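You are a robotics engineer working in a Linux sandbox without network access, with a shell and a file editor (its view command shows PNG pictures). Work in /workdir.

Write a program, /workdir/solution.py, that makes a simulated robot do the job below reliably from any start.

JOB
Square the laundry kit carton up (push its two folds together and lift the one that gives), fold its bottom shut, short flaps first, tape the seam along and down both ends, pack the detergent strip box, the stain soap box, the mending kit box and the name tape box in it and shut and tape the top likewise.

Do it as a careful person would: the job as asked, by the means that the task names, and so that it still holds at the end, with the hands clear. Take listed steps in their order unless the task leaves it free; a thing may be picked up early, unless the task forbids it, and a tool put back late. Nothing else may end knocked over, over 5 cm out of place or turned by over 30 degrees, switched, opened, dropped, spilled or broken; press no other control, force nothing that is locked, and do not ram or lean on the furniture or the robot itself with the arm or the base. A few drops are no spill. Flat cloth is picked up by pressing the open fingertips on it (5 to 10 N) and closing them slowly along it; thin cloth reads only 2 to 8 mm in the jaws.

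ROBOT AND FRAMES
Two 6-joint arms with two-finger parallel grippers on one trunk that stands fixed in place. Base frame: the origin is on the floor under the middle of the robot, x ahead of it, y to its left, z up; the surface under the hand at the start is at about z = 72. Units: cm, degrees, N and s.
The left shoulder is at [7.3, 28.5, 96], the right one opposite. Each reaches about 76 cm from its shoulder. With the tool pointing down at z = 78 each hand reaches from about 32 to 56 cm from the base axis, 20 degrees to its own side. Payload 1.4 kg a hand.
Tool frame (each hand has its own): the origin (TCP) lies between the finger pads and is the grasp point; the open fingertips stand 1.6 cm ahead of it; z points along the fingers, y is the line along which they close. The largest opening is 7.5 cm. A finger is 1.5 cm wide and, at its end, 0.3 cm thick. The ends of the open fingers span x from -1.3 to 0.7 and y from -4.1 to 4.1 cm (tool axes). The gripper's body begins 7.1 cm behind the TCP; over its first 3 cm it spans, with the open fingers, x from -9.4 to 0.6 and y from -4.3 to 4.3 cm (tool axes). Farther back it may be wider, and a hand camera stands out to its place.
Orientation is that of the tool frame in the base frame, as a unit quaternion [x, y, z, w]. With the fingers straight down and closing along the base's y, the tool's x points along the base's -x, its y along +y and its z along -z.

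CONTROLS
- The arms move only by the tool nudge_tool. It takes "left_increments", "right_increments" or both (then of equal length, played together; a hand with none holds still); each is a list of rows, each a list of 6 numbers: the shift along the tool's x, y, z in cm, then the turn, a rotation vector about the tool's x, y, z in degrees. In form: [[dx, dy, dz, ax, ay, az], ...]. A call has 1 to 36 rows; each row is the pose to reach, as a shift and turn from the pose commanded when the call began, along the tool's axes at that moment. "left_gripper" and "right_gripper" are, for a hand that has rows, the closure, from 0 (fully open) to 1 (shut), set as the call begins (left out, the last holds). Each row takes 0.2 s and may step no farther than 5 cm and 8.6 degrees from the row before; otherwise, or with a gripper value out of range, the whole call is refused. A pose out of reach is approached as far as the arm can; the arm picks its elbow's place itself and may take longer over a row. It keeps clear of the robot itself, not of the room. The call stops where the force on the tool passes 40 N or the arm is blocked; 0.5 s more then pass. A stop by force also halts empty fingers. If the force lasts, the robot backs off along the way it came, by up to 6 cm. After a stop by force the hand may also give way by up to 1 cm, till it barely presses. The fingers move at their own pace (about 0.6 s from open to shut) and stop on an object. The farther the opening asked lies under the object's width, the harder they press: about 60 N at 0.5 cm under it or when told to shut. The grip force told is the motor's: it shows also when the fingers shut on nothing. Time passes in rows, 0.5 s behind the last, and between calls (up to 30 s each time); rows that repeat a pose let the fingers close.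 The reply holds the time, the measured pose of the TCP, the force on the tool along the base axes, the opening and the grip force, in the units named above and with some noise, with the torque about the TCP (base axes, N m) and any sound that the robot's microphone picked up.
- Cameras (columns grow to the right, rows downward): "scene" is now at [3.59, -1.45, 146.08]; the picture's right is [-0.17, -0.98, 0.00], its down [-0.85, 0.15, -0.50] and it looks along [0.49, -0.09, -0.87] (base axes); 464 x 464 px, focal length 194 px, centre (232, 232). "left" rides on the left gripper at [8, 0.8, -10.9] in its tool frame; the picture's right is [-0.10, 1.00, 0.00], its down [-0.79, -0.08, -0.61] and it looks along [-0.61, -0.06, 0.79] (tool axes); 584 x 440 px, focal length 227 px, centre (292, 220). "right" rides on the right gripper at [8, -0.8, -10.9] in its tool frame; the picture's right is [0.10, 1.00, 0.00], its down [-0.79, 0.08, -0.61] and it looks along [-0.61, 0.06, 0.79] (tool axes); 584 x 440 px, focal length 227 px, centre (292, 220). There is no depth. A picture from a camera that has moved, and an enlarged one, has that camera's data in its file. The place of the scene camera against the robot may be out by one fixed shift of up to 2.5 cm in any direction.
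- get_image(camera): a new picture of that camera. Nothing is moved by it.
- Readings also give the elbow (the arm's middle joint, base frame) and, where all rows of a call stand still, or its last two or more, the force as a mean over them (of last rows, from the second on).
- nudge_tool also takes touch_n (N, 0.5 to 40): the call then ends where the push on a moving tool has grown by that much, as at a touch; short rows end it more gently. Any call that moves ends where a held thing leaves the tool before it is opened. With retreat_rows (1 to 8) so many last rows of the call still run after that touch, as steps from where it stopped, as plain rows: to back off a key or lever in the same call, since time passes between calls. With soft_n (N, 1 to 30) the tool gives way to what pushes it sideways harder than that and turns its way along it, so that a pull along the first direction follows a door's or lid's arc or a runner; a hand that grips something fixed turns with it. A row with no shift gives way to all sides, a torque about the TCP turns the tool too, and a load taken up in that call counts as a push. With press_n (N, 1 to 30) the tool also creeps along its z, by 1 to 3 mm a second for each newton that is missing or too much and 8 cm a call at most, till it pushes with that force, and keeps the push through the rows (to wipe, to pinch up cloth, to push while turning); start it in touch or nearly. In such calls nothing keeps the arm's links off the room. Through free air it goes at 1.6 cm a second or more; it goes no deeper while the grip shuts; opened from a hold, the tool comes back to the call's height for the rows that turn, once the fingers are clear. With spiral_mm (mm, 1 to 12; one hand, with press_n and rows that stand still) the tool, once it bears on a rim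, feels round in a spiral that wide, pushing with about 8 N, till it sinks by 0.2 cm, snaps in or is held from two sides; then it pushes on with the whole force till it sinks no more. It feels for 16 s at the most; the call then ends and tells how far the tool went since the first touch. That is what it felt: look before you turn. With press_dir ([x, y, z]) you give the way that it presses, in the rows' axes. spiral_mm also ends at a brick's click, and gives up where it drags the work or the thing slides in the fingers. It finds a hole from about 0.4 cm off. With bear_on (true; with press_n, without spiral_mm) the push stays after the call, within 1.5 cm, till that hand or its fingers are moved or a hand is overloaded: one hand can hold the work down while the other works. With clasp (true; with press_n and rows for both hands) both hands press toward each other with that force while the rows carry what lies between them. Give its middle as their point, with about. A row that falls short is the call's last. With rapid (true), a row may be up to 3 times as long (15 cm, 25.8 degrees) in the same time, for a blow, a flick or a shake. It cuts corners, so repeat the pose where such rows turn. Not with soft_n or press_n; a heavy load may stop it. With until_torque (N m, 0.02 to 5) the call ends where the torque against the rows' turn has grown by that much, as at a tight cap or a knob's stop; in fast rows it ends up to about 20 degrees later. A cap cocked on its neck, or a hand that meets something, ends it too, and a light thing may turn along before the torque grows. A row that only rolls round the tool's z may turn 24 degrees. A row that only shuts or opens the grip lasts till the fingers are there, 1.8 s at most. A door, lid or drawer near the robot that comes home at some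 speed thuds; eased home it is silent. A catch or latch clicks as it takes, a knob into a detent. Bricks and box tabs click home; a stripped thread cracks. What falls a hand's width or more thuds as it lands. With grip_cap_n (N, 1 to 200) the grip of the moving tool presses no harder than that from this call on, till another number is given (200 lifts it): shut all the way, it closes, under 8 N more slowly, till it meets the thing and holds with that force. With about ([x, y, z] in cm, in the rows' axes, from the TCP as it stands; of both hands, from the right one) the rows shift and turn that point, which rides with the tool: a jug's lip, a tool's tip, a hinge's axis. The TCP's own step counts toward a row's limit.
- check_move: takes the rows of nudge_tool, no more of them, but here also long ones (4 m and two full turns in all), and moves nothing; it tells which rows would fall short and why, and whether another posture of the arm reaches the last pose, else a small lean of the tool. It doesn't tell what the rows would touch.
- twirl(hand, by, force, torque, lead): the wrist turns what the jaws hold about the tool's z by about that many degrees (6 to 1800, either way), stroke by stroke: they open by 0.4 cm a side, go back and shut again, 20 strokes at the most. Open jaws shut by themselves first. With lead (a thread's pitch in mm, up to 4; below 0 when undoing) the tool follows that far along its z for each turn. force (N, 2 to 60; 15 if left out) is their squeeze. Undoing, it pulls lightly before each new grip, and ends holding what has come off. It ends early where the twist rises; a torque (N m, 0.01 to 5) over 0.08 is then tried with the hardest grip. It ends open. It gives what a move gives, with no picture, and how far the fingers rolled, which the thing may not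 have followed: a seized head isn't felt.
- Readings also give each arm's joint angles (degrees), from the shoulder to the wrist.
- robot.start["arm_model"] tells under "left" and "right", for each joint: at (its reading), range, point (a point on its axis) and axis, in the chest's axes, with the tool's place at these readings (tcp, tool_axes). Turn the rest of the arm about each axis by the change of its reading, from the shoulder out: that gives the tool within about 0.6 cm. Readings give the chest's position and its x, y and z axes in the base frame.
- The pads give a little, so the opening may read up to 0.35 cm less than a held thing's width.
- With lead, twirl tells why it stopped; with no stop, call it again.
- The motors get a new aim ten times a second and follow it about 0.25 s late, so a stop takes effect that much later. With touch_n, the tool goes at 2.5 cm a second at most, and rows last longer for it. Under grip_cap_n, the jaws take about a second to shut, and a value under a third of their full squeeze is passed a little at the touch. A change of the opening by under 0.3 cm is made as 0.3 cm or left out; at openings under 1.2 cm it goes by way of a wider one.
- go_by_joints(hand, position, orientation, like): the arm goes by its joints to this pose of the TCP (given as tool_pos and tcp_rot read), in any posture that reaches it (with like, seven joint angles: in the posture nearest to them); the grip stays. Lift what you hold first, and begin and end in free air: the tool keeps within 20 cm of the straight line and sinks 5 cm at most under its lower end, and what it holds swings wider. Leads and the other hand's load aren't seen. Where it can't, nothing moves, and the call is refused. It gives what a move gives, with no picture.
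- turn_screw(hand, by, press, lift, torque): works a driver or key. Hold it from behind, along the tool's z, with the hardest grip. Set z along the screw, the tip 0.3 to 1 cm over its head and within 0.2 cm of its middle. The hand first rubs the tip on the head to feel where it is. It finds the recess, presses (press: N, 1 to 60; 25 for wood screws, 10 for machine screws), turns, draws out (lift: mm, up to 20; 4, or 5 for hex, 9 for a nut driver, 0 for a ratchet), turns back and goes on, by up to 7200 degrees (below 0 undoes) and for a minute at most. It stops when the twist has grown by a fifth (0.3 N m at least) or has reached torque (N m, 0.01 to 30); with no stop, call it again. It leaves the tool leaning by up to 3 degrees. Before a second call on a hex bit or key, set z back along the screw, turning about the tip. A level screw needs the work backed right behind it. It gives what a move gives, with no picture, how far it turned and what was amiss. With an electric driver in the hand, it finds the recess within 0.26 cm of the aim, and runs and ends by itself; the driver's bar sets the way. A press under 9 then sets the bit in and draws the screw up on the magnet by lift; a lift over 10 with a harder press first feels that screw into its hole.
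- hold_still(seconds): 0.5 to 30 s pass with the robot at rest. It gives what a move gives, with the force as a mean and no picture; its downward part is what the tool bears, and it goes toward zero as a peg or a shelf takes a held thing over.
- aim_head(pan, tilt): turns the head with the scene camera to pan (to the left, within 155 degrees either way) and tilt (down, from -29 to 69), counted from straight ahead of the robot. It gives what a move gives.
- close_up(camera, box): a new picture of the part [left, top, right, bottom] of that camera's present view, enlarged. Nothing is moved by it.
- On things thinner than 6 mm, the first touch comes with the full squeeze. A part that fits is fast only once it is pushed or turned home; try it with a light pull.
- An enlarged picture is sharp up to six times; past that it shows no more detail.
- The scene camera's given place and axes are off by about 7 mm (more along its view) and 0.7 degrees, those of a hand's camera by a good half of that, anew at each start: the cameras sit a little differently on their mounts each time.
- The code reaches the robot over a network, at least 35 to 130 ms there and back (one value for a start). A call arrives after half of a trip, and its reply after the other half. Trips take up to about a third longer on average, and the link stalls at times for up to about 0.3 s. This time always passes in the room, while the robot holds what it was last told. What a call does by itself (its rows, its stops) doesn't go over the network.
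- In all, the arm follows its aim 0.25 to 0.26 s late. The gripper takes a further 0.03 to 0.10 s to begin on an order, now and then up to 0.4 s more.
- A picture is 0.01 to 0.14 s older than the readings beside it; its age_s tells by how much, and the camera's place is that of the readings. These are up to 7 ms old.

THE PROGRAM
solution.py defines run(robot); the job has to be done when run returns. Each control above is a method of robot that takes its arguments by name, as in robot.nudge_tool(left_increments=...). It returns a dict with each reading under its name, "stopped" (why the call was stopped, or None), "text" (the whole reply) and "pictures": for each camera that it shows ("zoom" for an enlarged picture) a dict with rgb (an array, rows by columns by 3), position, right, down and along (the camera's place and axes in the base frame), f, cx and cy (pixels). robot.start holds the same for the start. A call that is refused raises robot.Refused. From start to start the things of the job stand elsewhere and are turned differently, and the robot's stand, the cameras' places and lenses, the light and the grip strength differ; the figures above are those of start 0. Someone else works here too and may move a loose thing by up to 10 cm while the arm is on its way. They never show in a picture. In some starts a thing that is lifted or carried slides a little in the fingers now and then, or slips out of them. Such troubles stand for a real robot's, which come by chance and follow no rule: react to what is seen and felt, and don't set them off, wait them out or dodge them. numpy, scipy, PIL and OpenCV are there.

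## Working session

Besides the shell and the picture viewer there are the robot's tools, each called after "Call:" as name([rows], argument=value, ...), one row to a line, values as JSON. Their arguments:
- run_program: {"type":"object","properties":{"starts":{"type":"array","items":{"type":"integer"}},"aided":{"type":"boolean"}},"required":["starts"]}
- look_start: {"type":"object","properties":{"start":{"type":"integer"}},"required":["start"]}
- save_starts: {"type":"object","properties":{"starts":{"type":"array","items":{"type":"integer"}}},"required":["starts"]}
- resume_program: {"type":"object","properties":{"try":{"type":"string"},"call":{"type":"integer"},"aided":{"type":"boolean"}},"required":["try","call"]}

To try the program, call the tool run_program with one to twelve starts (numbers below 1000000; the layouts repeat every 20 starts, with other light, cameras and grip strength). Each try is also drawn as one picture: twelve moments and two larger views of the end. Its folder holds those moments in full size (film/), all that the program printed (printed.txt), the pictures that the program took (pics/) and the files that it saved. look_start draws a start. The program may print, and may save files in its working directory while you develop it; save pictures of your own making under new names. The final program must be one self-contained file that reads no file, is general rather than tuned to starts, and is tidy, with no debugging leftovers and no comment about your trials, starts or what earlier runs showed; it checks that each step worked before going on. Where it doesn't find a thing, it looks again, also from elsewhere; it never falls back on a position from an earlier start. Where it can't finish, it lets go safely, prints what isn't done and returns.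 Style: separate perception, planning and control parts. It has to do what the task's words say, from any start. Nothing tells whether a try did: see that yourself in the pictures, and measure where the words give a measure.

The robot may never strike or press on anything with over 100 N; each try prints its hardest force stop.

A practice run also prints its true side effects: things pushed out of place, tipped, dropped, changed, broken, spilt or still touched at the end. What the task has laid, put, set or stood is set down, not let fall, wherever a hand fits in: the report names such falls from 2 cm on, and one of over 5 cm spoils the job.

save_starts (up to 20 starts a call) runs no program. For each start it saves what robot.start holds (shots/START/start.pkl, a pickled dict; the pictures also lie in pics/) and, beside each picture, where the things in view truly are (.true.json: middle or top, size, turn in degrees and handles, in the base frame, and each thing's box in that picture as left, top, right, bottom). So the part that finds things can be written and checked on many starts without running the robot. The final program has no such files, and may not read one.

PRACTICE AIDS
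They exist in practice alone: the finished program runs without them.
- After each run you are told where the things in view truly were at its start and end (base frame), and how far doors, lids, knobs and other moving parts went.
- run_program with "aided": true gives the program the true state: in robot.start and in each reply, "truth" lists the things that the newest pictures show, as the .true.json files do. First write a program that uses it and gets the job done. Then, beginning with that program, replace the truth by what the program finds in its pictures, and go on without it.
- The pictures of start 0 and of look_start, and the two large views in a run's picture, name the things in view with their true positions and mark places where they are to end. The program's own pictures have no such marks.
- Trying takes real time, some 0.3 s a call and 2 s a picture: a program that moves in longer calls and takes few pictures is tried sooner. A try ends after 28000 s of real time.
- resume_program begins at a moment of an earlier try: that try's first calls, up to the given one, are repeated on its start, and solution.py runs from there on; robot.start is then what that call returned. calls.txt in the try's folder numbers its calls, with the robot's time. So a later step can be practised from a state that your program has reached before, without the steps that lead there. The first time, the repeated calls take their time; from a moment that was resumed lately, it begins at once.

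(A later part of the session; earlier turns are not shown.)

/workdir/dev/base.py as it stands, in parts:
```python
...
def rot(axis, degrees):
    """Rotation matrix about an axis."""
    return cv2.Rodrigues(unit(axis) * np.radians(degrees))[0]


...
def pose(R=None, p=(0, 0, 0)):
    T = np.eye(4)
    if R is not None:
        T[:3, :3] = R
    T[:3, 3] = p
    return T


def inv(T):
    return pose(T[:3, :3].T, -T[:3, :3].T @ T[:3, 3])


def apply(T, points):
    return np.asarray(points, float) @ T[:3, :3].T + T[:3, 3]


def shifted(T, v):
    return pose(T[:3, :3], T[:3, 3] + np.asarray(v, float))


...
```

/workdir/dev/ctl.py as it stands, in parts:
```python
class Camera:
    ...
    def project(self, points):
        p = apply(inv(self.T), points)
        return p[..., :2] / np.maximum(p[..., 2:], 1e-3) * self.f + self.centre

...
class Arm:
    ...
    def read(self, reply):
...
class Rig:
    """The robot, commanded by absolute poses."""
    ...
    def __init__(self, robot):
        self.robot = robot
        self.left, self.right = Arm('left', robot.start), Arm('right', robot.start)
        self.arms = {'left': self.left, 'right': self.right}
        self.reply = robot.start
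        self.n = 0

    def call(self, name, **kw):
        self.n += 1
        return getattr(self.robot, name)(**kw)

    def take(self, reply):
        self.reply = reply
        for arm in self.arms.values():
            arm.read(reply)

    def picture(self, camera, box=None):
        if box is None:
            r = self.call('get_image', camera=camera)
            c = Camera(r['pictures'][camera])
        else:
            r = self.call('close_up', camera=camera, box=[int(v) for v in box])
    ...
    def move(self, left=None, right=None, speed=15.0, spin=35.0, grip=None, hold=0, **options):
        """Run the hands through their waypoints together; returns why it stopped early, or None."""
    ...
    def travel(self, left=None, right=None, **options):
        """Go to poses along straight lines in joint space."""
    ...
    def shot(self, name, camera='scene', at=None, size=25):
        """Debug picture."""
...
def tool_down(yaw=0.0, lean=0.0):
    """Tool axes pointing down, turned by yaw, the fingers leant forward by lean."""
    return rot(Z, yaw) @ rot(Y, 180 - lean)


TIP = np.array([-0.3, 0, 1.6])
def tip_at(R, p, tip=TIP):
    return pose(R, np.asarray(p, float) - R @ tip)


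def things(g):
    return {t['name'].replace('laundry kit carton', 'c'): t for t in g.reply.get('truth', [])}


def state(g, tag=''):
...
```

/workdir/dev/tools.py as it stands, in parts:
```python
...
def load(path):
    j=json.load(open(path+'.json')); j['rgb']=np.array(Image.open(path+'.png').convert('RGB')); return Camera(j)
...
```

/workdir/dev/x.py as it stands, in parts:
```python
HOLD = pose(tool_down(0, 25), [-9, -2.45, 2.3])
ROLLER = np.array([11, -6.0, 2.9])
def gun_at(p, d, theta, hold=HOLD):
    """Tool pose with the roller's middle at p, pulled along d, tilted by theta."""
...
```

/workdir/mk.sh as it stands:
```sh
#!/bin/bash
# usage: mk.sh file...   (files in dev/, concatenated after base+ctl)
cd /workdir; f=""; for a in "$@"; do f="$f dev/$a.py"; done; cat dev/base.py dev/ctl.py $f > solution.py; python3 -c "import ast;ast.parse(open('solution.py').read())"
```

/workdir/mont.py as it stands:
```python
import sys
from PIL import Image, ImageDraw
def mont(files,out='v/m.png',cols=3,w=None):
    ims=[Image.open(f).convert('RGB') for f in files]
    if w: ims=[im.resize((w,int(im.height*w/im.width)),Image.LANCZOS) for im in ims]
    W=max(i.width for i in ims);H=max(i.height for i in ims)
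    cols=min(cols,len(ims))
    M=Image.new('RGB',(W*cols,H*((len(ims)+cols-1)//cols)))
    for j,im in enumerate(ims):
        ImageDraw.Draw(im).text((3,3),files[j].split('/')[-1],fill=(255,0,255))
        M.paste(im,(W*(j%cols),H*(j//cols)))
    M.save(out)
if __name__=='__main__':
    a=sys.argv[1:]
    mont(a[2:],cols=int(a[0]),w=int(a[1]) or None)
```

View /workdir/v/m.png

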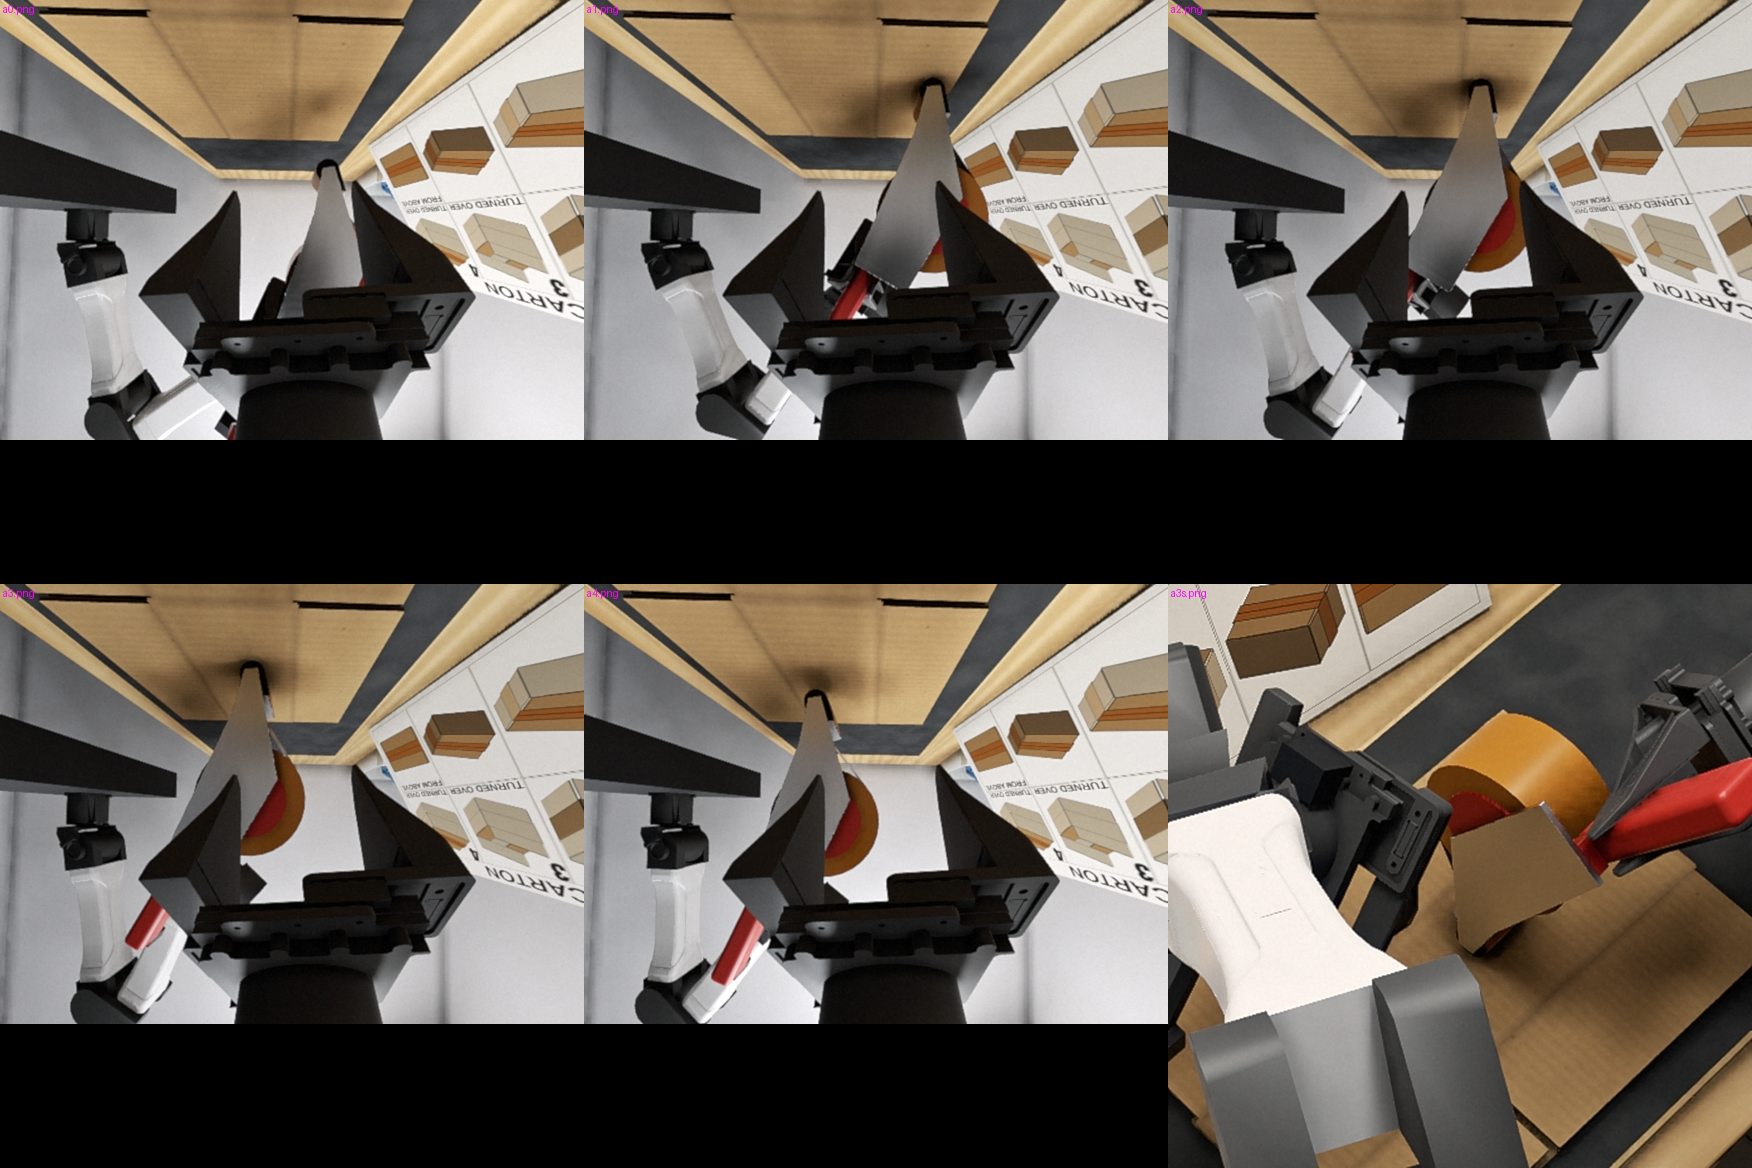

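```bash
cd /workdir && cat > dev/e7.py <<'E'

def run(robot):
    g=Rig(robot); R=g.right; L=g.left
    np.set_printoptions(precision=1,suppress=True)
    d=-X
    P=lambda x,z,th: gun_at([x,-9,73.7+1.25+z],d,th)
    def sh(n):
        c=g.picture('left'); u=c.project(apply(R.pose@inv(HOLD),ROLLER))
        c=g.picture('left',[u[0]-80,u[1]-60,u[0]+80,u[1]+60])
        cv2.imwrite(n+'.png',c.rgb[::-1,::-1,::-1])
    g.move(right=P(50,4,90),hold=2)
    g.move(right=P(50,-1.5,90),speed=3,hold=2); sh('a0')
    g.move(right=P(42,-1.5,90),speed=3,hold=2); sh('a1')
    g.move(right=P(50,-1.5,90),speed=3,hold=2); sh('a2')
    g.move(right=P(50,4,35),speed=3,hold=2)
    g.move(right=P(50,-2.5,35),speed=3,hold=2); sh('a3')
    g.move(right=P(44,-2.5,35),speed=3,hold=2); sh('a4')
    g.move(right=P(44,4,35),speed=3,hold=2); sh('a5')
E
./mk.sh x e7
```

```text
(no output)
```

Call:
resume_program(try="015_start14", call=15)

```text
start 14: the program ran to its end; ended at 64 s after 20 calls; force stops 0; side effects: lk gun is still touched; picture: runs/016_start14/film.png
truly, at the start (base frame, cm): laundry kit carton middle [40.0, 3.5, 73.1], turned -90.0 degrees; detergent strip box middle [60.0, 23.8, 74.1], turned 161.0 degrees; laundry kit carton inside top [35.5, 3.5, 80.7], turned -90.0 degrees; stain soap box middle [31.5, 37.8, 74.4], turned -4.0 degrees; mending kit box middle [46.0, 35.6, 74.0], turned 179.0 degrees; name tape box middle [28.5, 28.0, 74.1], turned -93.0 degrees; laundry kit carton back bottom flap middle [31.1, -11.5, 74.0], turned to 0.0 degrees (shut 90.0, open 0.0); laundry kit carton front bottom flap middle [31.1, 3.5, 73.1], turned to 0.0 degrees (shut 90.0, open 0.0); laundry kit carton left bottom flap middle [31.5, 7.0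, 73.7], turned to 0.0 degrees (shut 90.0, open 0.0); laundry kit carton back wall middle [40.0, -11.5, 74.0], turned to 178.0 degrees (shut 90.0, open 0.0); black work board middle [41.0, -5.0, 72.4], turned -90.0 degrees; laundry kit carton left wall middle [40.0, 7.0, 73.7], turned to 2.0 degrees (shut 90.0, open 0.0); laundry kit carton back top flap middle [48.9, -11.5, 74.0], turned to 0.0 degrees (shut 90.0, open 0.0); laundry kit carton front top flap middle [48.9, 3.5, 73.1], turned to 0.0 degrees (shut 90.0, open 0.0); laundry kit carton left top flap middle [48.5, 7.0, 73.7], turned to 0.0 degrees (shut 90.0, open 0.0); red tape gun middle [41.4, -38.0, 75.8], turned 0.0 degrees
truly, at the end (base frame, cm): detergent strip box middle [60.0, 23.8, 74.1], turned 161.0 degrees; laundry kit carton inside top [29.1, 4.9, 80.7], turned -100.0 degrees; stain soap box middle [31.5, 37.8, 74.4], turned -4.0 degrees; mending kit box middle [46.0, 35.6, 74.0], turned 179.0 degrees; name tape box middle [28.5, 28.0, 74.1], turned -93.0 degrees; red tape gun middle [37.0, -9.3, 89.3], turned 4.0 degrees; laundry kit carton front top flap middle [42.2, 2.6, 73.1], turned to 0.0 degrees (shut 90.0, open 0.0); laundry kit carton left top flap middle [42.4, 6.1, 73.7], turned to 0.0 degrees (shut 90.0, open 0.0); black work board middle [41.0, -5.0, 72.4], turned -90.0 degrees; laundry kit carton back wall middle [30.8, -10.6, 74.0], turned to 178.0 degrees (shut 90.0, open 0.0); laundry kit carton left wall middle [34.1, 7.6, 73.7], turned to 2.0 degrees (shut 90.0, open 0.0); laundry kit carton back top flap middle [39.6, -12.2, 74.0], turned to 0.5 degrees (shut 90.0, open 0.0); laundry kit carton back bottom flap middle [22.1, -9.0, 74.0], turned to 0.0 degrees (shut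 90.0, open 0.0); laundry kit carton front bottom flap middle [24.7, 5.7, 73.1], turned to 0.0 degrees (shut 90.0, open 0.0); laundry kit carton left bottom flap middle [25.7, 9.1, 73.7], turned to 0.0 degrees (shut 90.0, open 0.0); carton leaflet middle [72.3, -9.3, 85.3], turned -98.0 degrees
truly, parts that move: laundry kit carton back bottom flap turns from 90 (shut) to 0 (open) degrees: 0 at the start, 0 to 0 on the way, 0 at the end; laundry kit carton front bottom flap turns from 90 (shut) to 0 (open) degrees: 0 at the start, 0 to 0 on the way, 0 at the end; laundry kit carton left bottom flap turns from 90 (shut) to 0 (open) degrees: 0 at the start, 0 to 0 on the way, 0 at the end; laundry kit carton back wall turns from 90 (shut) to 0 (open) degrees: 178 at the start, 178 to 178 on the way, 178 at the end; laundry kit carton left wall turns from 90 (shut) to 0 (open) degrees: 2 at the start, 2 to 2 on the way, 2 at the end; laundry kit carton back top flap turns from 90 (shut) to 0 (open) degrees: 0 at the start, 0 to 0.5 on the way, 0.5 at the end; laundry kit carton front top flap turns from 90 (shut) to 0 (open) degrees: 0 at the start, 0 to 0 on the way, 0 at the end; laundry kit carton left top flap turns from 90 (shut) to 0 (open) degrees: 0 at the start, 0 to 0 on the way, 0 at the end
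#1 t=36.0 R p=[53.4, -7.8, 99.7] e=[-0.13, 0.61, 0.74] r=[-2.1, -1.8, 0.8] F=[-3.1, 1.3, -4.8] w=2.19
#2 t=39.0 R p=[53.6, -7.5, 96.0] e=[0.09, 0.87, 2.51] r=[1.8, -0.8, 1.3] F=[-0.2, -0.8, 4.3] w=2.19
#5 t=43.1 R p=[45.6, -7.7, 96.1] e=[0.05, 0.7, 2.62] r=[4.5, -1.6, 1.9] F=[2.2, 0.0, 5.0] w=2.19
#8 t=47.1 R p=[53.5, -7.5, 95.9] e=[-0.05, 0.93, 2.46] r=[2.8, 0.6, 1.0] F=[-2.5, 1.3, 2.4] w=2.19
#11 t=54.4 R p=[36.0, -8.1, 93.3] e=[0.38, 0.31, 0.0] r=[0.6, 2.3, 0.4] F=[1.2, 0.6, -5.3] w=2.19
#12 t=57.5 R p=[36.6, -7.7, 88.3] e=[0.9, 0.69, 1.46] r=[0.9, -6.5, 1.4] F=[-0.7, -0.9, 1.8] w=2.19
#15 t=60.8 R p=[30.8, -8.0, 88.0] e=[1.15, 0.4, 1.13] r=[0.5, -7.8, 0.9] F=[2.9, 0.5, -1.3] w=2.19
#18 t=64.2 R p=[30.0, -8.2, 93.0] e=[0.39, 0.16, -0.32] r=[0.2, 1.1, 0.2] F=[-0.4, -0.1, -5.8] w=2.19
```

```bash
cd /workdir && r=runs/016_start14; python3 mont.py 3 500 $r/a0.png $r/a1.png $r/a2.png $r/a3.png $r/a4.png $r/a5.png
```

```text
(no output)
```

View /workdir/v/m.png

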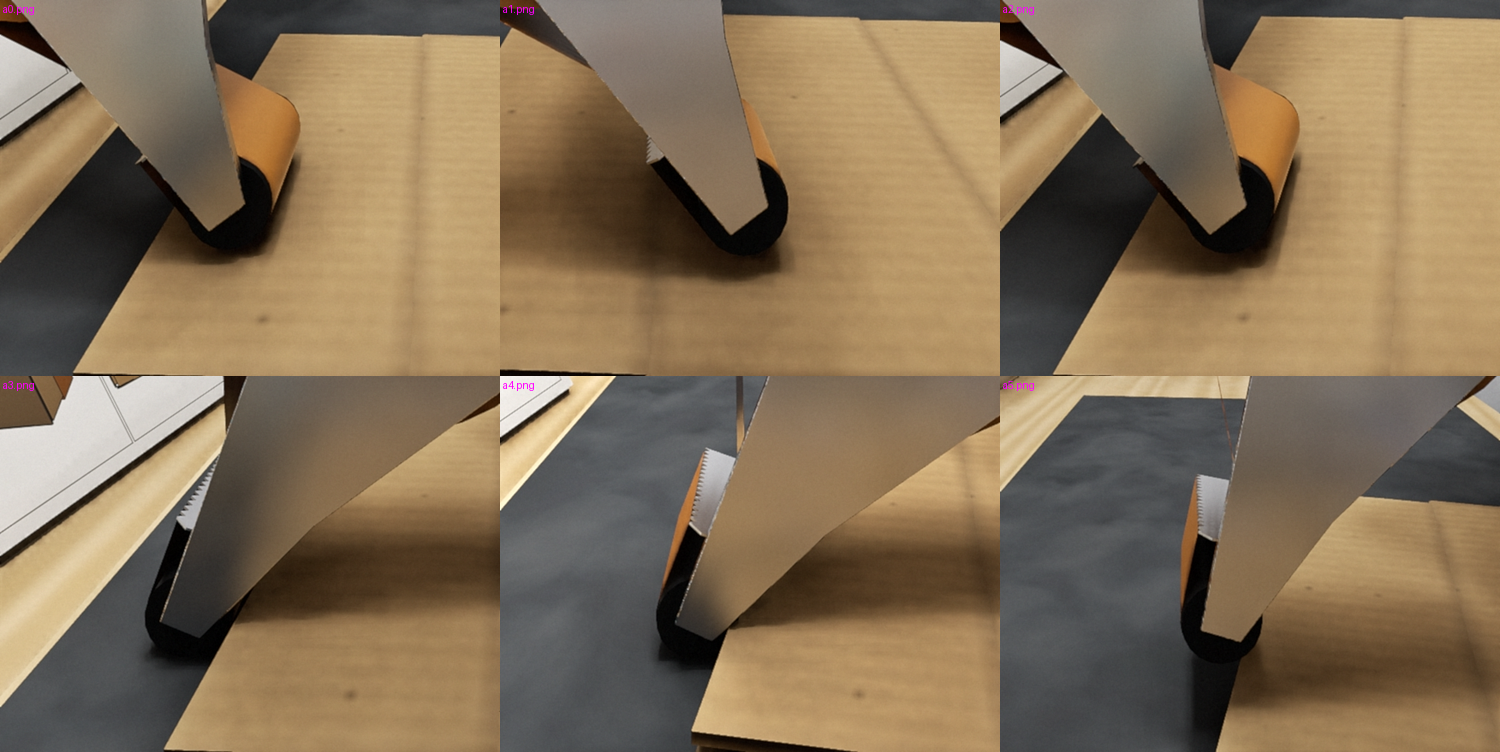

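```bash
cd /workdir && python3 - <<'E'
s=open('dev/ctl.py').read()
s=s.replace("""        self.reply = robot.start
        self.n = 0
""","""        self.reply = robot.start
        self.n = 0
        self.mem = {}
        self.saved = {}

    def resume(self, run, n):
        import pickle
        self.saved = pickle.load(open(f'/workdir/runs/{run}/state.pkl', 'rb'))
        self.n = n
        self.left.aim, self.right.aim, self.mem = pickle.loads(self.saved[n])

    def mark(self, tag=''):
        import pickle
        self.saved[self.n] = pickle.dumps((self.left.aim, self.right.aim, self.mem))
        pickle.dump(self.saved, open('state.pkl', 'wb'))
        print('== MARK', tag, self.n)
""")
open('dev/ctl.py','w').write(s)
E
cat > dev/e8.py <<'E'

def run(robot):
    g=Rig(robot); R=g.right; L=g.left
    np.set_printoptions(precision=1,suppress=True)
    c=things(g)['c']; B=pose(rot(Z,c['yaw']+90),[*c['centre'][:2],72.9])   # front wall centre
    g.mem['B']=B
    D=tool_down()
    lp=lambda y,z,lean=28: B@tip_at(rot(X,-lean)@D,[0,y,z])
    rp=lambda y,z,lean=8: B@tip_at(rot(X,lean)@D,[0,y,z])
    tip=lambda a: apply(inv(B)@a.pose,TIP).round(2)[1:]
    g.VERBOSE=False
    g.travel(left=lp(11.0,4),right=rp(-27.5,4),grip={'left':1,'right':1})
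    g.move(left=lp(11.6,-2),speed=2,touch_n=8)
    zl=tip(L)[1]
    g.move(right=rp(-27.5,-2),speed=2,touch_n=8)
    zr=tip(R)[1]
    g.move(left=lp(11.6,zl-.2),right=rp(-27.5,zr+.2),speed=3,hold=2)
    st=lambda tag: state(g,f'{tag} L{tip(L)} R{tip(R)} FL{L.force} FR{R.force}')
    g.move(left=lp(9.3,zl-.2),right=rp(-20.5,zr+.6),speed=3,hold=2); st('push')
    for a,ex,r in ((12,5.2,14.8),(25,4,14.6),(40,2.2,14.4),(55,1.0,14.2),(70,0.3,14),(85,0,13.5),(95,0,13.2)):
        y=-11-r*np.cos(np.radians(a))+ex; z=r*np.sin(np.radians(a))
        g.move(left=lp(9.3+min(a,50)/50*1.2,zl-.2),right=rp(y,zr+z+.2),speed=5,hold=2); st(f'a={a}')
    g.mark('95')
    g.move(left=[lp(13,zl+4),lp(28,12)],speed=8); st('left off')
    for a,r in ((105,13),(115,12.6),(125,12.2),(135,11.8)):
        y=-11-r*np.cos(np.radians(a)); z=r*np.sin(np.radians(a))
        g.move(right=rp(y,zr+z+.2),speed=5,hold=2); st(f'a={a}')
    g.shot('s1',at=[40,3,80],size=60)
    g.mark('135')
    for a,r in ((115,12.6),(100,13),(85,13),(70,13),(55,16)):
        y=-11-r*np.cos(np.radians(a)); z=r*np.sin(np.radians(a))
        g.move(right=rp(y,zr+z+.2),speed=5,hold=2); st(f'a={a}')
    g.take(g.call('hold_still',seconds=20)); st('20s')
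    g.mark('end')
E
./mk.sh x e8
```

```text
(no output)
```

Call:
run_program(starts=[14], aided=true)

```text
start 14: the program ran to its end; ended at 66 s after 24 calls; force stops 0; side effects: none; picture: runs/017_start14/film.png
truly, at the start (base frame, cm): laundry kit carton middle [40.0, 3.5, 73.1], turned -90.0 degrees; detergent strip box middle [60.0, 23.8, 74.1], turned 161.0 degrees; laundry kit carton inside top [35.5, 3.5, 80.7], turned -90.0 degrees; stain soap box middle [31.5, 37.8, 74.4], turned -4.0 degrees; mending kit box middle [46.0, 35.6, 74.0], turned 179.0 degrees; name tape box middle [28.5, 28.0, 74.1], turned -93.0 degrees; laundry kit carton back bottom flap middle [31.1, -11.5, 74.0], turned to 0.0 degrees (shut 90.0, open 0.0); laundry kit carton front bottom flap middle [31.1, 3.5, 73.1], turned to 0.0 degrees (shut 90.0, open 0.0); laundry kit carton left bottom flap middle [31.5, 7.0, 73.7], turned to 0.0 degrees (shut 90.0, open 0.0); laundry kit carton back wall middle [40.0, -11.5, 74.0], turned to 178.0 degrees (shut 90.0, open 0.0); black work board middle [41.0, -5.0, 72.4], turned -90.0 degrees; laundry kit carton left wall middle [40.0, 7.0, 73.7], turned to 2.0 degrees (shut 90.0, open 0.0); laundry kit carton back top flap middle [48.9, -11.5, 74.0], turned to 0.0 degrees (shut 90.0, open 0.0); laundry kit carton front top flap middle [48.9, 3.5, 73.1], turned to 0.0 degrees (shut 90.0, open 0.0); laundry kit carton left top flap middle [48.5, 7.0, 73.7], turned to 0.0 degrees (shut 90.0, open 0.0); red tape gun middle [41.4, -38.0, 75.8], turned 0.0 degrees
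truly, at the end (base frame, cm): laundry kit carton middle [39.5, 13.1, 73.1], turned -88.0 degrees; detergent strip box middle [60.1, 23.9, 74.1], turned 161.0 degrees; laundry kit carton inside top [35.1, 12.9, 80.7], turned -88.0 degrees; stain soap box middle [31.5, 37.8, 74.4], turned -4.0 degrees; mending kit box middle [46.0, 35.6, 74.0], turned 179.0 degrees; name tape box middle [28.4, 28.4, 74.1], turned -92.0 degrees; laundry kit carton right wall middle [40.1, -4.9, 76.1], turned to 23.8 degrees (shut 90.0, open 0.0); laundry kit carton left wall middle [39.4, 17.3, 76.5], turned to 23.8 degrees (shut 90.0, open 0.0); laundry kit carton back wall middle [40.0, -0.7, 79.5], turned to 156.2 degrees (shut 90.0, open 0.0); laundry kit carton right bottom flap middle [31.6, -5.1, 76.1], turned to -0.0 degrees (shut 90.0, open 0.0); laundry kit carton left top flap middle [47.9, 17.5, 76.5], turned to 0.0 degrees (shut 90.0, open 0.0); laundry kit carton right top flap middle [48.6, -4.6, 76.1], turned to -0.0 degrees (shut 90.0, open 0.0); black work board middle [41.0, -5.0, 72.4], turned -90.0 degrees; laundry kit carton left bottom flap middle [30.9, 17.0, 76.5], turned to 0.0 degrees (shut 90.0, open 0.0); laundry kit carton back bottom flap middle [31.1, -0.9, 79.5], turned to 0.0 degrees (shut 90.0, open 0.0); laundry kit carton back top flap middle [48.9, -0.4, 79.5], turned to 0.0 degrees (shut 90.0, open 0.0)
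truly, parts that move: laundry kit carton back bottom flap turns from 90 (shut) to 0 (open) degrees: 0 at the start, 0 to 0 on the way, 0 at the end; laundry kit carton front bottom flap turns from 90 (shut) to 0 (open) degrees: 0 at the start, 0 to 0.4 on the way, 0.4 at the end; laundry kit carton left bottom flap turns from 90 (shut) to 0 (open) degrees: 0 at the start, 0 to 0 on the way, 0 at the end; laundry kit carton back wall turns from 90 (shut) to 0 (open) degrees: 178 at the start, 108.4 to 178 on the way, 156.2 at the end; laundry kit carton left wall turns from 90 (shut) to 0 (open) degrees: 2 at the start, 2 to 71.6 on the way, 23.8 at the end; laundry kit carton back top flap turns from 90 (shut) to 0 (open) degrees: 0 at the start, 0 to 0 on the way, 0 at the end; laundry kit carton front top flap turns from 90 (shut) to 0 (open) degrees: 0 at the start, 0 to 0.2 on the way, 0.2 at the end; laundry kit carton left top flap turns from 90 (shut) to 0 (open) degrees: 0 at the start, 0 to 0 on the way, 0 at the end
>> push L[10.8  0.2] R[-24.8   0.3] FL[-0.1 12.7 14.3] FR[ -1.2 -15.8   0. ] C[39.9, 3.9, 73.1] yaw-90.0 tilt0 Lw=2
>> a=12 L[10.9  0.2] R[-24.6   2.9] FL[ 1.5 12.3 14.6] FR[  0.6 -13.8   0.9] C[39.8, 4.0, 73.8] yaw-91.0 tilt4 Lw=2
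>> a=25 L[11.1  0.2] R[-24.2   5.9] FL[1.5 8.1 9.6] FR[  0.5 -12.    1.3] C[39.8, 4.2, 74.7] yaw-91.0 tilt9 Lw=2
>> a=40 L[11.1  0.2] R[-23.6   9. ] FL[ 2.1  7.6 11.2] FR[  0.4 -10.    1.2] C[39.8, 4.3, 75.7] yaw-91.0 tilt14 Lw=2
>> a=55 L[11.2  0.2] R[-22.6  11.6] FL[1.6 5.8 9.5] FR[  0.2 -15.3   4.2] C[39.6, 4.6, 76.4] yaw-92.0 tilt18 Lw=2
>> a=70 L[11.2  0.2] R[-21.7  13.6] FL[1.2 6.1 8.3] FR[ -1.1 -20.4   6.7] C[39.5, 4.8, 77.1] yaw-93.0 tilt21 Lw=2
>> a=85 L[11.4  0.2] R[-20.9  14.5] FL[1.8 9.1 9.6] FR[ -0.1 -25.7  10.7] C[39.2, 5.1, 77.4] yaw-94.0 tilt23 Lw=2
>> a=95 L[11.5  0.2] R[-14.3  13.9] FL[1.  8.5 8.3] FR[ 2.1 -9.  18.8] C[39.3, 4.2, 73.1] yaw-93.0 tilt0 Lw=72
== MARK 95 12
>> left off L[28.  11.9] R[-10.2  13.3] FL[-0.9 -0.8 -0.2] FR[-0.3 -1.1  0.9] C[39.5, 13.1, 73.1] yaw-88.0 tilt0 Lw=24
>> a=105 L[28.1 11.9] R[-7.8 12.7] FL[-1.3 -0.6 -0.1] FR[-0.3 -1.2 -0.8] C[39.5, 13.1, 73.1] yaw-88.0 tilt0 Lw=24
>> a=115 L[28.1 11.9] R[-5.9 11.5] FL[-1.4 -1.3  0.2] FR[-0.5 -0.7 -0.2] C[39.5, 13.1, 73.1] yaw-88.0 tilt0 Lw=24
>> a=125 L[28.1 11.9] R[-4.1 10.2] FL[-0.9  1.1  0.3] FR[-1.2 -0.6 -0.2] C[39.5, 13.1, 73.1] yaw-88.0 tilt0 Lw=24
>> a=135 L[28.1 11.9] R[-2.9  8.4] FL[-1.   0.  -0.1] FR[-1.6 -0.5 -0.1] C[39.5, 13.1, 73.1] yaw-88.0 tilt0 Lw=24
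== MARK 135 18
>> a=115 L[28.1 11.9] R[-5.6 11.2] FL[-1.   0.4 -0.3] FR[ 1.6  0.9 -0.1] C[39.5, 13.1, 73.1] yaw-88.0 tilt0 Lw=24
>> a=100 L[28.1 11.9] R[-8.8 12.6] FL[-0.3  0.   1. ] FR[1.1 0.4 0. ] C[39.5, 13.1, 73.1] yaw-88.0 tilt0 Lw=24
>> a=85 L[28.1 11.9] R[-12.3  12.7] FL[-0.3 -1.2 -0.9] FR[1.  0.7 0.1] C[39.5, 13.1, 73.1] yaw-88.0 tilt0 Lw=24
>> a=70 L[28.1 11.9] R[-15.5  12.1] FL[-0.2 -1.3  1.5] FR[0.9 0.8 1.1] C[39.5, 13.1, 73.1] yaw-88.0 tilt0 Lw=24
>> a=55 L[28.1 11.9] R[-20.3  13.2] FL[-0.9 -0.7  0.2] FR[ 1.6 -0.2  0. ] C[39.5, 13.1, 73.1] yaw-88.0 tilt0 Lw=24
>> 20s L[28.1 11.9] R[-20.3  13.2] FL[0.2 0.  0.1] FR[0.3 0.9 0.1] C[39.5, 13.1, 73.1] yaw-88.0 tilt0 Lw=24
== MARK end 24
```

```bash
cd /workdir && cat > dev/e9.py <<'E'

def run(robot):
    g=Rig(robot); R=g.right; L=g.left
    np.set_printoptions(precision=1,suppress=True)
    D=tool_down()
    g.VERBOSE=False
    def frame():
        c=things(g)['c']; return pose(rot(Z,c['yaw']+90),[*c['centre'][:2],72.9])
    def st():
        T=things(g); return f"({T['c']['tilt']},{T['c left wall']['now']:.0f},{-R.force[1]:.0f}N)"
    first=True
    for ll,rl,h in ((28,8,.2),(28,0,.2),(28,-8,.3),(28,16,.2),(18,8,.2),(18,0,.3),(38,8,.2)):
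        B=frame()
        lp=lambda y,z: B@tip_at(rot(X,-ll)@D,[0,y,z])
        rp=lambda y,z: B@tip_at(rot(X,rl)@D,[0,y,z])
        tip=lambda a: apply(inv(B)@a.pose,TIP).round(2)[1:]
        (g.travel if first else g.move)(left=lp(12.0,2.5),right=rp(-27.8,2.5),grip={'left':1,'right':1}); first=False
        g.move(left=lp(12,-2),speed=2,touch_n=8); zl=tip(L)[1]
        g.move(right=rp(-27.8,-2),speed=2,touch_n=8); zr=tip(R)[1]
        g.move(left=lp(12,zl-.2),right=rp(-27.8,zr+h),speed=3,hold=1)
        out=f'll{ll} rl{rl} h{h}: '
        for ex in (4,6,8):
            g.move(left=lp(11.2-ex*.4,zl-.2),right=rp(-26+ex,zr+h+.2),speed=4,hold=1); out+=f' | ex{ex} '+st()
            for dz in (1,2.5):
                g.move(right=rp(-26+ex,zr+h+dz),speed=3,hold=1); out+=st()
            ok=things(g)['c left wall']['now']>5
            g.move(right=rp(-26+ex,zr+h+.2),speed=3)
            if ok: break
        g.move(left=lp(12,zl),right=rp(-27.8,zr+h),speed=5,hold=1)
        print(out,st())
        g.move(left=lp(12.0,2.5),right=rp(-27.8,2.5))
E
./mk.sh x e9
```

```text
(no output)
```

Call:
run_program(starts=[14], aided=true)

```text
start 14: the program ran to its end; ended at 162 s after 102 calls; force stops 0; side effects: none; picture: runs/018_start14/film.png
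truly, at the start (base frame, cm): laundry kit carton middle [40.0, 3.5, 73.1], turned -90.0 degrees; detergent strip box middle [60.0, 23.8, 74.1], turned 161.0 degrees; laundry kit carton inside top [35.5, 3.5, 80.7], turned -90.0 degrees; stain soap box middle [31.5, 37.8, 74.4], turned -4.0 degrees; mending kit box middle [46.0, 35.6, 74.0], turned 179.0 degrees; name tape box middle [28.5, 28.0, 74.1], turned -93.0 degrees; laundry kit carton back bottom flap middle [31.1, -11.5, 74.0], turned to 0.0 degrees (shut 90.0, open 0.0); laundry kit carton front bottom flap middle [31.1, 3.5, 73.1], turned to 0.0 degrees (shut 90.0, open 0.0); laundry kit carton left bottom flap middle [31.5, 7.0, 73.7], turned to 0.0 degrees (shut 90.0, open 0.0); laundry kit carton back wall middle [40.0, -11.5, 74.0], turned to 178.0 degrees (shut 90.0, open 0.0); black work board middle [41.0, -5.0, 72.4], turned -90.0 degrees; laundry kit carton left wall middle [40.0, 7.0, 73.7], turned to 2.0 degrees (shut 90.0, open 0.0); laundry kit carton back top flap middle [48.9, -11.5, 74.0], turned to 0.0 degrees (shut 90.0, open 0.0); laundry kit carton front top flap middle [48.9, 3.5, 73.1], turned to 0.0 degrees (shut 90.0, open 0.0); laundry kit carton left top flap middle [48.5, 7.0, 73.7], turned to 0.0 degrees (shut 90.0, open 0.0); red tape gun middle [41.4, -38.0, 75.8], turned 0.0 degrees
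truly, at the end (base frame, cm): laundry kit carton middle [37.9, 5.7, 73.1], turned -95.0 degrees; detergent strip box middle [60.2, 24.0, 74.1], turned 160.0 degrees; laundry kit carton inside top [33.5, 6.1, 80.7], turned -95.0 degrees; stain soap box middle [31.5, 37.8, 74.4], turned -4.0 degrees; mending kit box middle [46.0, 35.6, 74.0], turned 179.0 degrees; name tape box middle [28.5, 28.0, 74.1], turned -93.0 degrees; laundry kit carton left wall middle [38.2, 9.2, 73.7], turned to 2.0 degrees (shut 90.0, open 0.0); laundry kit carton right wall middle [36.4, -12.7, 73.3], turned to 2.0 degrees (shut 90.0, open 0.0); laundry kit carton left top flap middle [46.7, 8.5, 73.7], turned to 0.0 degrees (shut 90.0, open 0.0); laundry kit carton left bottom flap middle [29.8, 9.9, 73.7], turned to 0.0 degrees (shut 90.0, open 0.0); laundry kit carton back wall middle [36.7, -9.2, 74.0], turned to 178.0 degrees (shut 90.0, open 0.0); laundry kit carton right bottom flap middle [27.9, -12.0, 73.3], turned to -0.0 degrees (shut 90.0, open 0.0); laundry kit carton front top flap middle [46.8, 5.0, 73.1], turned to 0.1 degrees (shut 90.0, open 0.0); laundry kit carton front bottom flap middle [29.1, 6.5, 73.1], turned to 0.0 degrees (shut 90.0, open 0.0); laundry kit carton back top flap middle [45.5, -10.0, 74.0], turned to 0.0 degrees (shut 90.0, open 0.0); laundry kit carton back bottom flap middle [27.8, -8.5, 74.0], turned to 0.0 degrees (shut 90.0, open 0.0)
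truly, parts that move: laundry kit carton back bottom flap turns from 90 (shut) to 0 (open) degrees: 0 at the start, 0 to 0 on the way, 0 at the end; laundry kit carton front bottom flap turns from 90 (shut) to 0 (open) degrees: 0 at the start, 0 to 0 on the way, 0 at the end; laundry kit carton left bottom flap turns from 90 (shut) to 0 (open) degrees: 0 at the start, 0 to 0 on the way, 0 at the end; laundry kit carton back wall turns from 90 (shut) to 0 (open) degrees: 178 at the start, 164.4 to 178 on the way, 178 at the end; laundry kit carton left wall turns from 90 (shut) to 0 (open) degrees: 2 at the start, 2 to 15.6 on the way, 2 at the end; laundry kit carton back top flap turns from 90 (shut) to 0 (open) degrees: 0 at the start, 0 to 0 on the way, 0 at the end; laundry kit carton front top flap turns from 90 (shut) to 0 (open) degrees: 0 at the start, 0 to 0.1 on the way, 0.1 at the end; laundry kit carton left top flap turns from 90 (shut) to 0 (open) degrees: 0 at the start, 0 to 0 on the way, 0 at the end
ll28 rl8 h0.2:  | ex4 (0,2,11N)(1,2,10N)(3,2,9N) | ex6 (0,2,16N)(1,2,16N)(3,2,16N) | ex8 (0,2,23N)(0,4,23N)(0,10,18N) (0,2,-0N)
ll28 rl0 h0.2:  | ex4 (0,2,11N)(1,2,9N)(3,2,9N) | ex6 (0,2,16N)(1,2,15N)(4,2,15N) | ex8 (0,5,24N)(0,8,21N)(0,13,19N) (0,2,0N)
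ll28 rl-8 h0.3:  | ex4 (1,2,11N)(2,2,10N)(4,2,8N) | ex6 (2,2,17N)(2,2,15N)(4,2,13N) | ex8 (0,8,23N)(0,10,19N)(0,16,18N) (0,2,-0N)
ll28 rl16 h0.2:  | ex4 (0,2,12N)(0,3,10N)(1,4,9N) | ex6 (1,2,19N)(1,3,17N)(1,8,15N) (0,2,-1N)
ll18 rl8 h0.2:  | ex4 (0,2,11N)(0,3,9N)(2,4,9N) | ex6 (0,2,16N)(0,3,14N)(0,10,13N) (0,2,0N)
ll18 rl0 h0.3:  | ex4 (0,2,11N)(0,4,10N)(2,6,9N) (0,2,-0N)
ll38 rl8 h0.2:  | ex4 (0,2,13N)(1,3,12N)(0,9,11N) (0,2,1N)
```

```bash
cd /workdir && python3 - <<'E'
s=open('dev/e8.py').read()
s=s.replace("g.move(left=lp(9.3,zl-.2),right=rp(-20.5,zr+.6),speed=3,hold=2); st('push')","g.move(left=lp(7.8,zl-.2),right=rp(-17.3,zr+.5),speed=4,hold=1); st('push')\n    g.move(right=rp(-17.3,zr+3),speed=2,hold=1); st('lift')")
s=s.replace("((12,5.2,14.8),(25,4,14.6),(40,2.2,14.4),","((18,4,14.8),(28,3,14.6),(40,2.0,14.4),")
s=s.replace("lp(9.3+min(a,50)/50*1.2,zl-.2)","lp(9.3+min(a,50)/50*1.5,zl-.2)").replace("lean=8:","lean=4:")
open('dev/e8.py','w').write(s)
E
./mk.sh x e8
```

```text
(no output)
```

Call:
run_program(starts=[14], aided=true)

```text
start 14: the program ran to its end; ended at 68 s after 25 calls; force stops 0; side effects: none; picture: runs/019_start14/film.png
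truly, at the start (base frame, cm): laundry kit carton middle [40.0, 3.5, 73.1], turned -90.0 degrees; detergent strip box middle [60.0, 23.8, 74.1], turned 161.0 degrees; laundry kit carton inside top [35.5, 3.5, 80.7], turned -90.0 degrees; stain soap box middle [31.5, 37.8, 74.4], turned -4.0 degrees; mending kit box middle [46.0, 35.6, 74.0], turned 179.0 degrees; name tape box middle [28.5, 28.0, 74.1], turned -93.0 degrees; laundry kit carton back bottom flap middle [31.1, -11.5, 74.0], turned to 0.0 degrees (shut 90.0, open 0.0); laundry kit carton front bottom flap middle [31.1, 3.5, 73.1], turned to 0.0 degrees (shut 90.0, open 0.0); laundry kit carton left bottom flap middle [31.5, 7.0, 73.7], turned to 0.0 degrees (shut 90.0, open 0.0); laundry kit carton back wall middle [40.0, -11.5, 74.0], turned to 178.0 degrees (shut 90.0, open 0.0); black work board middle [41.0, -5.0, 72.4], turned -90.0 degrees; laundry kit carton left wall middle [40.0, 7.0, 73.7], turned to 2.0 degrees (shut 90.0, open 0.0); laundry kit carton back top flap middle [48.9, -11.5, 74.0], turned to 0.0 degrees (shut 90.0, open 0.0); laundry kit carton front top flap middle [48.9, 3.5, 73.1], turned to 0.0 degrees (shut 90.0, open 0.0); laundry kit carton left top flap middle [48.5, 7.0, 73.7], turned to 0.0 degrees (shut 90.0, open 0.0); red tape gun middle [41.4, -38.0, 75.8], turned 0.0 degrees
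truly, at the end (base frame, cm): laundry kit carton middle [40.7, 13.9, 74.3], turned -86.0 degrees; detergent strip box middle [60.0, 23.8, 74.1], turned 161.0 degrees; laundry kit carton inside top [36.3, 12.8, 81.9], turned -86.0 degrees; stain soap box middle [31.5, 37.8, 74.4], turned -4.0 degrees; mending kit box middle [46.0, 35.6, 74.0], turned 179.0 degrees; name tape box middle [28.5, 28.0, 74.1], turned -93.0 degrees; laundry kit carton left wall middle [40.4, 18.1, 78.9], turned to 30.0 degrees (shut 90.0, open 0.0); laundry kit carton right wall middle [41.8, -3.9, 76.1], turned to 30.0 degrees (shut 90.0, open 0.0); laundry kit carton left bottom flap middle [31.9, 17.5, 78.9], turned to 0.0 degrees (shut 90.0, open 0.0); laundry kit carton left top flap middle [48.9, 18.6, 78.8], turned to 0.7 degrees (shut 90.0, open 0.0); laundry kit carton right bottom flap middle [33.3, -4.4, 76.1], turned to -0.0 degrees (shut 90.0, open 0.0); laundry kit carton back wall middle [41.5, 0.2, 80.7], turned to 150.0 degrees (shut 90.0, open 0.0); black work board middle [41.0, -5.0, 72.4], turned -90.0 degrees; laundry kit carton back bottom flap middle [32.7, -0.3, 80.7], turned to 0.0 degrees (shut 90.0, open 0.0); laundry kit carton right top flap middle [50.3, -3.4, 76.1], turned to -0.0 degrees (shut 90.0, open 0.0); laundry kit carton back top flap middle [50.4, 0.8, 80.7], turned to 0.0 degrees (shut 90.0, open 0.0)
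truly, parts that move: laundry kit carton back bottom flap turns from 90 (shut) to 0 (open) degrees: 0 at the start, 0 to 0 on the way, 0 at the end; laundry kit carton front bottom flap turns from 90 (shut) to 0 (open) degrees: 0 at the start, 0 to 0.8 on the way, 0.8 at the end; laundry kit carton left bottom flap turns from 90 (shut) to 0 (open) degrees: 0 at the start, 0 to 0 on the way, 0 at the end; laundry kit carton back wall turns from 90 (shut) to 0 (open) degrees: 178 at the start, 89.5 to 178 on the way, 150 at the end; laundry kit carton left wall turns from 90 (shut) to 0 (open) degrees: 2 at the start, 2 to 90.5 on the way, 30 at the end; laundry kit carton back top flap turns from 90 (shut) to 0 (open) degrees: 0 at the start, 0 to 0 on the way, 0 at the end; laundry kit carton front top flap turns from 90 (shut) to 0 (open) degrees: 0 at the start, 0 to 0.9 on the way, 0.9 at the end; laundry kit carton left top flap turns from 90 (shut) to 0 (open) degrees: 0 at the start, 0 to 0.8 on the way, 0.7 at the end
>> push L[10.7  0. ] R[-24.6   0.8] FL[ 2.1 20.  23.8] FR[  0.5 -24.5   1.4] C[39.8, 3.9, 73.1] yaw-91.0 tilt0 Lw=5
>> lift L[10.7  0. ] R[-24.3   3.2] FL[ 3.  20.3 24.2] FR[  1.2 -21.    2.5] C[39.7, 3.9, 73.1] yaw-91.0 tilt0 Lw=14
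>> a=18 L[11.   0.2] R[-24.3   4.6] FL[ 1.5  8.4 11.7] FR[ 0.  -7.1  0.9] C[39.8, 3.9, 73.1] yaw-91.0 tilt0 Lw=19
>> a=28 L[11.   0.1] R[-23.8   6.7] FL[-0.5  7.1  9.2] FR[ 0.6 -7.2  1. ] C[39.9, 3.9, 73.5] yaw-91.0 tilt2 Lw=22
>> a=40 L[11.   0.2] R[-21.9   9.1] FL[1.4 4.9 7.8] FR[ 0.  -3.4 -0.1] C[39.8, 3.9, 73.1] yaw-91.0 tilt0 Lw=38
>> a=55 L[11.1  0.2] R[-19.8  11.3] FL[0.4 3.7 7.2] FR[ 0.7 -4.4  2. ] C[39.8, 3.8, 73.1] yaw-91.0 tilt0 Lw=50
>> a=70 L[11.1  0.2] R[-17.   13.2] FL[-0.3  3.3  7.2] FR[-0.9 -5.   3.3] C[39.9, 3.8, 73.1] yaw-90.0 tilt0 Lw=64
>> a=85 L[11.1  0.2] R[-13.2  13.5] FL[1.2 4.7 7.3] FR[ 1.2 -2.3  3.7] C[39.9, 3.7, 73.2] yaw-90.0 tilt1 Lw=80
>> a=95 L[11.1  0.2] R[-10.6  13.2] FL[0.5 3.4 7.3] FR[-1.9 -3.  -0.2] C[40.0, 3.7, 73.2] yaw-90.0 tilt1 Lt=1 Lw=90
== MARK 95 13
>> left off L[28.1 11.6] R[-10.1  13.2] FL[-0.5 -0.2 -0.6] FR[-1.1  0.4 -0.1] C[40.7, 13.9, 74.3] yaw-86.0 tilt6 Fb=1 Ft=1 Lt=1 Lw=32
>> a=105 L[28.1 11.6] R[-7.8 12.5] FL[-1.2 -0.7  0.2] FR[-1.  -1.5  0.4] C[40.7, 13.9, 74.3] yaw-86.0 tilt6 Fb=1 Ft=1 Lt=1 Lw=32
>> a=115 L[28.1 11.6] R[-5.8 11.4] FL[-0.8  0.6  0. ] FR[-1.5 -1.2 -0.4] C[40.7, 13.9, 74.3] yaw-86.0 tilt6 Fb=1 Ft=1 Lt=1 Lw=32
>> a=125 L[28.1 11.6] R[-4.2  9.9] FL[-0.6 -0.8  0.5] FR[-2.1 -1.4  1.1] C[40.7, 13.9, 74.3] yaw-86.0 tilt6 Fb=1 Ft=1 Lt=1 Lw=32
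>> a=135 L[28.1 11.6] R[-3.   8.2] FL[-0.6  0.3  0.7] FR[-1.8 -1.5  0.7] C[40.7, 13.9, 74.3] yaw-86.0 tilt6 Fb=1 Ft=1 Lt=1 Lw=30
== MARK 135 19
>> a=115 L[28.1 11.6] R[-5.6 11. ] FL[-0.3 -0.8 -0.1] FR[1.5 0.5 0.4] C[40.7, 13.9, 74.3] yaw-86.0 tilt6 Fb=1 Ft=1 Lt=1 Lw=30
>> a=100 L[28.1 11.6] R[-8.9 12.3] FL[-1.4 -0.5  0.2] FR[ 0.9  0.9 -1. ] C[40.7, 13.9, 74.3] yaw-86.0 tilt6 Fb=1 Ft=1 Lt=1 Lw=30
>> a=85 L[28.1 11.6] R[-12.2  12.7] FL[-1.2 -0.3 -0.1] FR[ 1.2  0.5 -0.8] C[40.7, 13.9, 74.3] yaw-86.0 tilt6 Fb=1 Ft=1 Lt=1 Lw=30
>> a=70 L[28.1 11.6] R[-15.7  12. ] FL[ 0.9 -0.5 -0.4] FR[ 1.5  0.5 -0.3] C[40.7, 13.9, 74.3] yaw-86.0 tilt6 Fb=1 Ft=1 Lt=1 Lw=30
>> a=55 L[28.1 11.6] R[-20.1  13. ] FL[-0.3 -0.4 -0.3] FR[ 1.4  0.6 -0.7] C[40.7, 13.9, 74.3] yaw-86.0 tilt6 Fb=1 Ft=1 Lt=1 Lw=30
>> 20s L[28.1 11.6] R[-20.2  13. ] FL[-0.2 -0.6 -0.3] FR[ 0.3  0.8 -0.2] C[40.7, 13.9, 74.3] yaw-86.0 tilt6 Fb=1 Ft=1 Lt=1 Lw=30
== MARK end 25
```

```bash
cd /workdir && cat > dev/e10.py <<'E'

def run(robot):
    g=Rig(robot); R=g.right; L=g.left
    g.resume('019_start14',13); B=g.mem['B']
    np.set_printoptions(precision=1,suppress=True)
    D=tool_down()
    lp=lambda y,z,lean=28: B@tip_at(rot(X,-lean)@D,[0,y,z])
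    FACE=np.array([-0.3,0.95,-0.6])
    tip=lambda a: apply(inv(B)@a.pose,TIP).round(2)[1:]
    face=lambda a: apply(inv(B)@a.pose,FACE).round(2)[1:]
    rp=lambda a,r,lean: B@tip_at(rot(X,lean)@D,[0,-10.8-r*np.cos(np.radians(a)),r*np.sin(np.radians(a))],FACE)
    g.VERBOSE=False
    st=lambda tag: state(g,f'{tag} face{face(R)} FR{R.force}')
    st('start')
    g.move(right=rp(92,15.1,-25),speed=4,spin=20,hold=1); st('roll')
    g.move(right=rp(92,14.2,-25),speed=3,hold=1); st('press')
    g.move(left=[lp(13,4),lp(28,14)],speed=8); st('left off')
    for a in (105,120,135,145):
        g.move(right=rp(a,14.2,-25),speed=5,hold=1); st(f'a={a}')
    g.mark('145')
    for a in (130,115,100,90):
        g.move(right=rp(a,14.2,-25),speed=5,hold=1); st(f'a={a}')
    for a in (75,60,45):
        g.move(right=rp(a,16,-10),speed=5,hold=1); st(f'a={a}')
    g.move(right=shifted(R.aim,[0,-3,8])); st('off')
    g.take(g.call('hold_still',seconds=20)); st('20s')
    g.mark('end')
E
./mk.sh x e10
```

```text
(no output)
```

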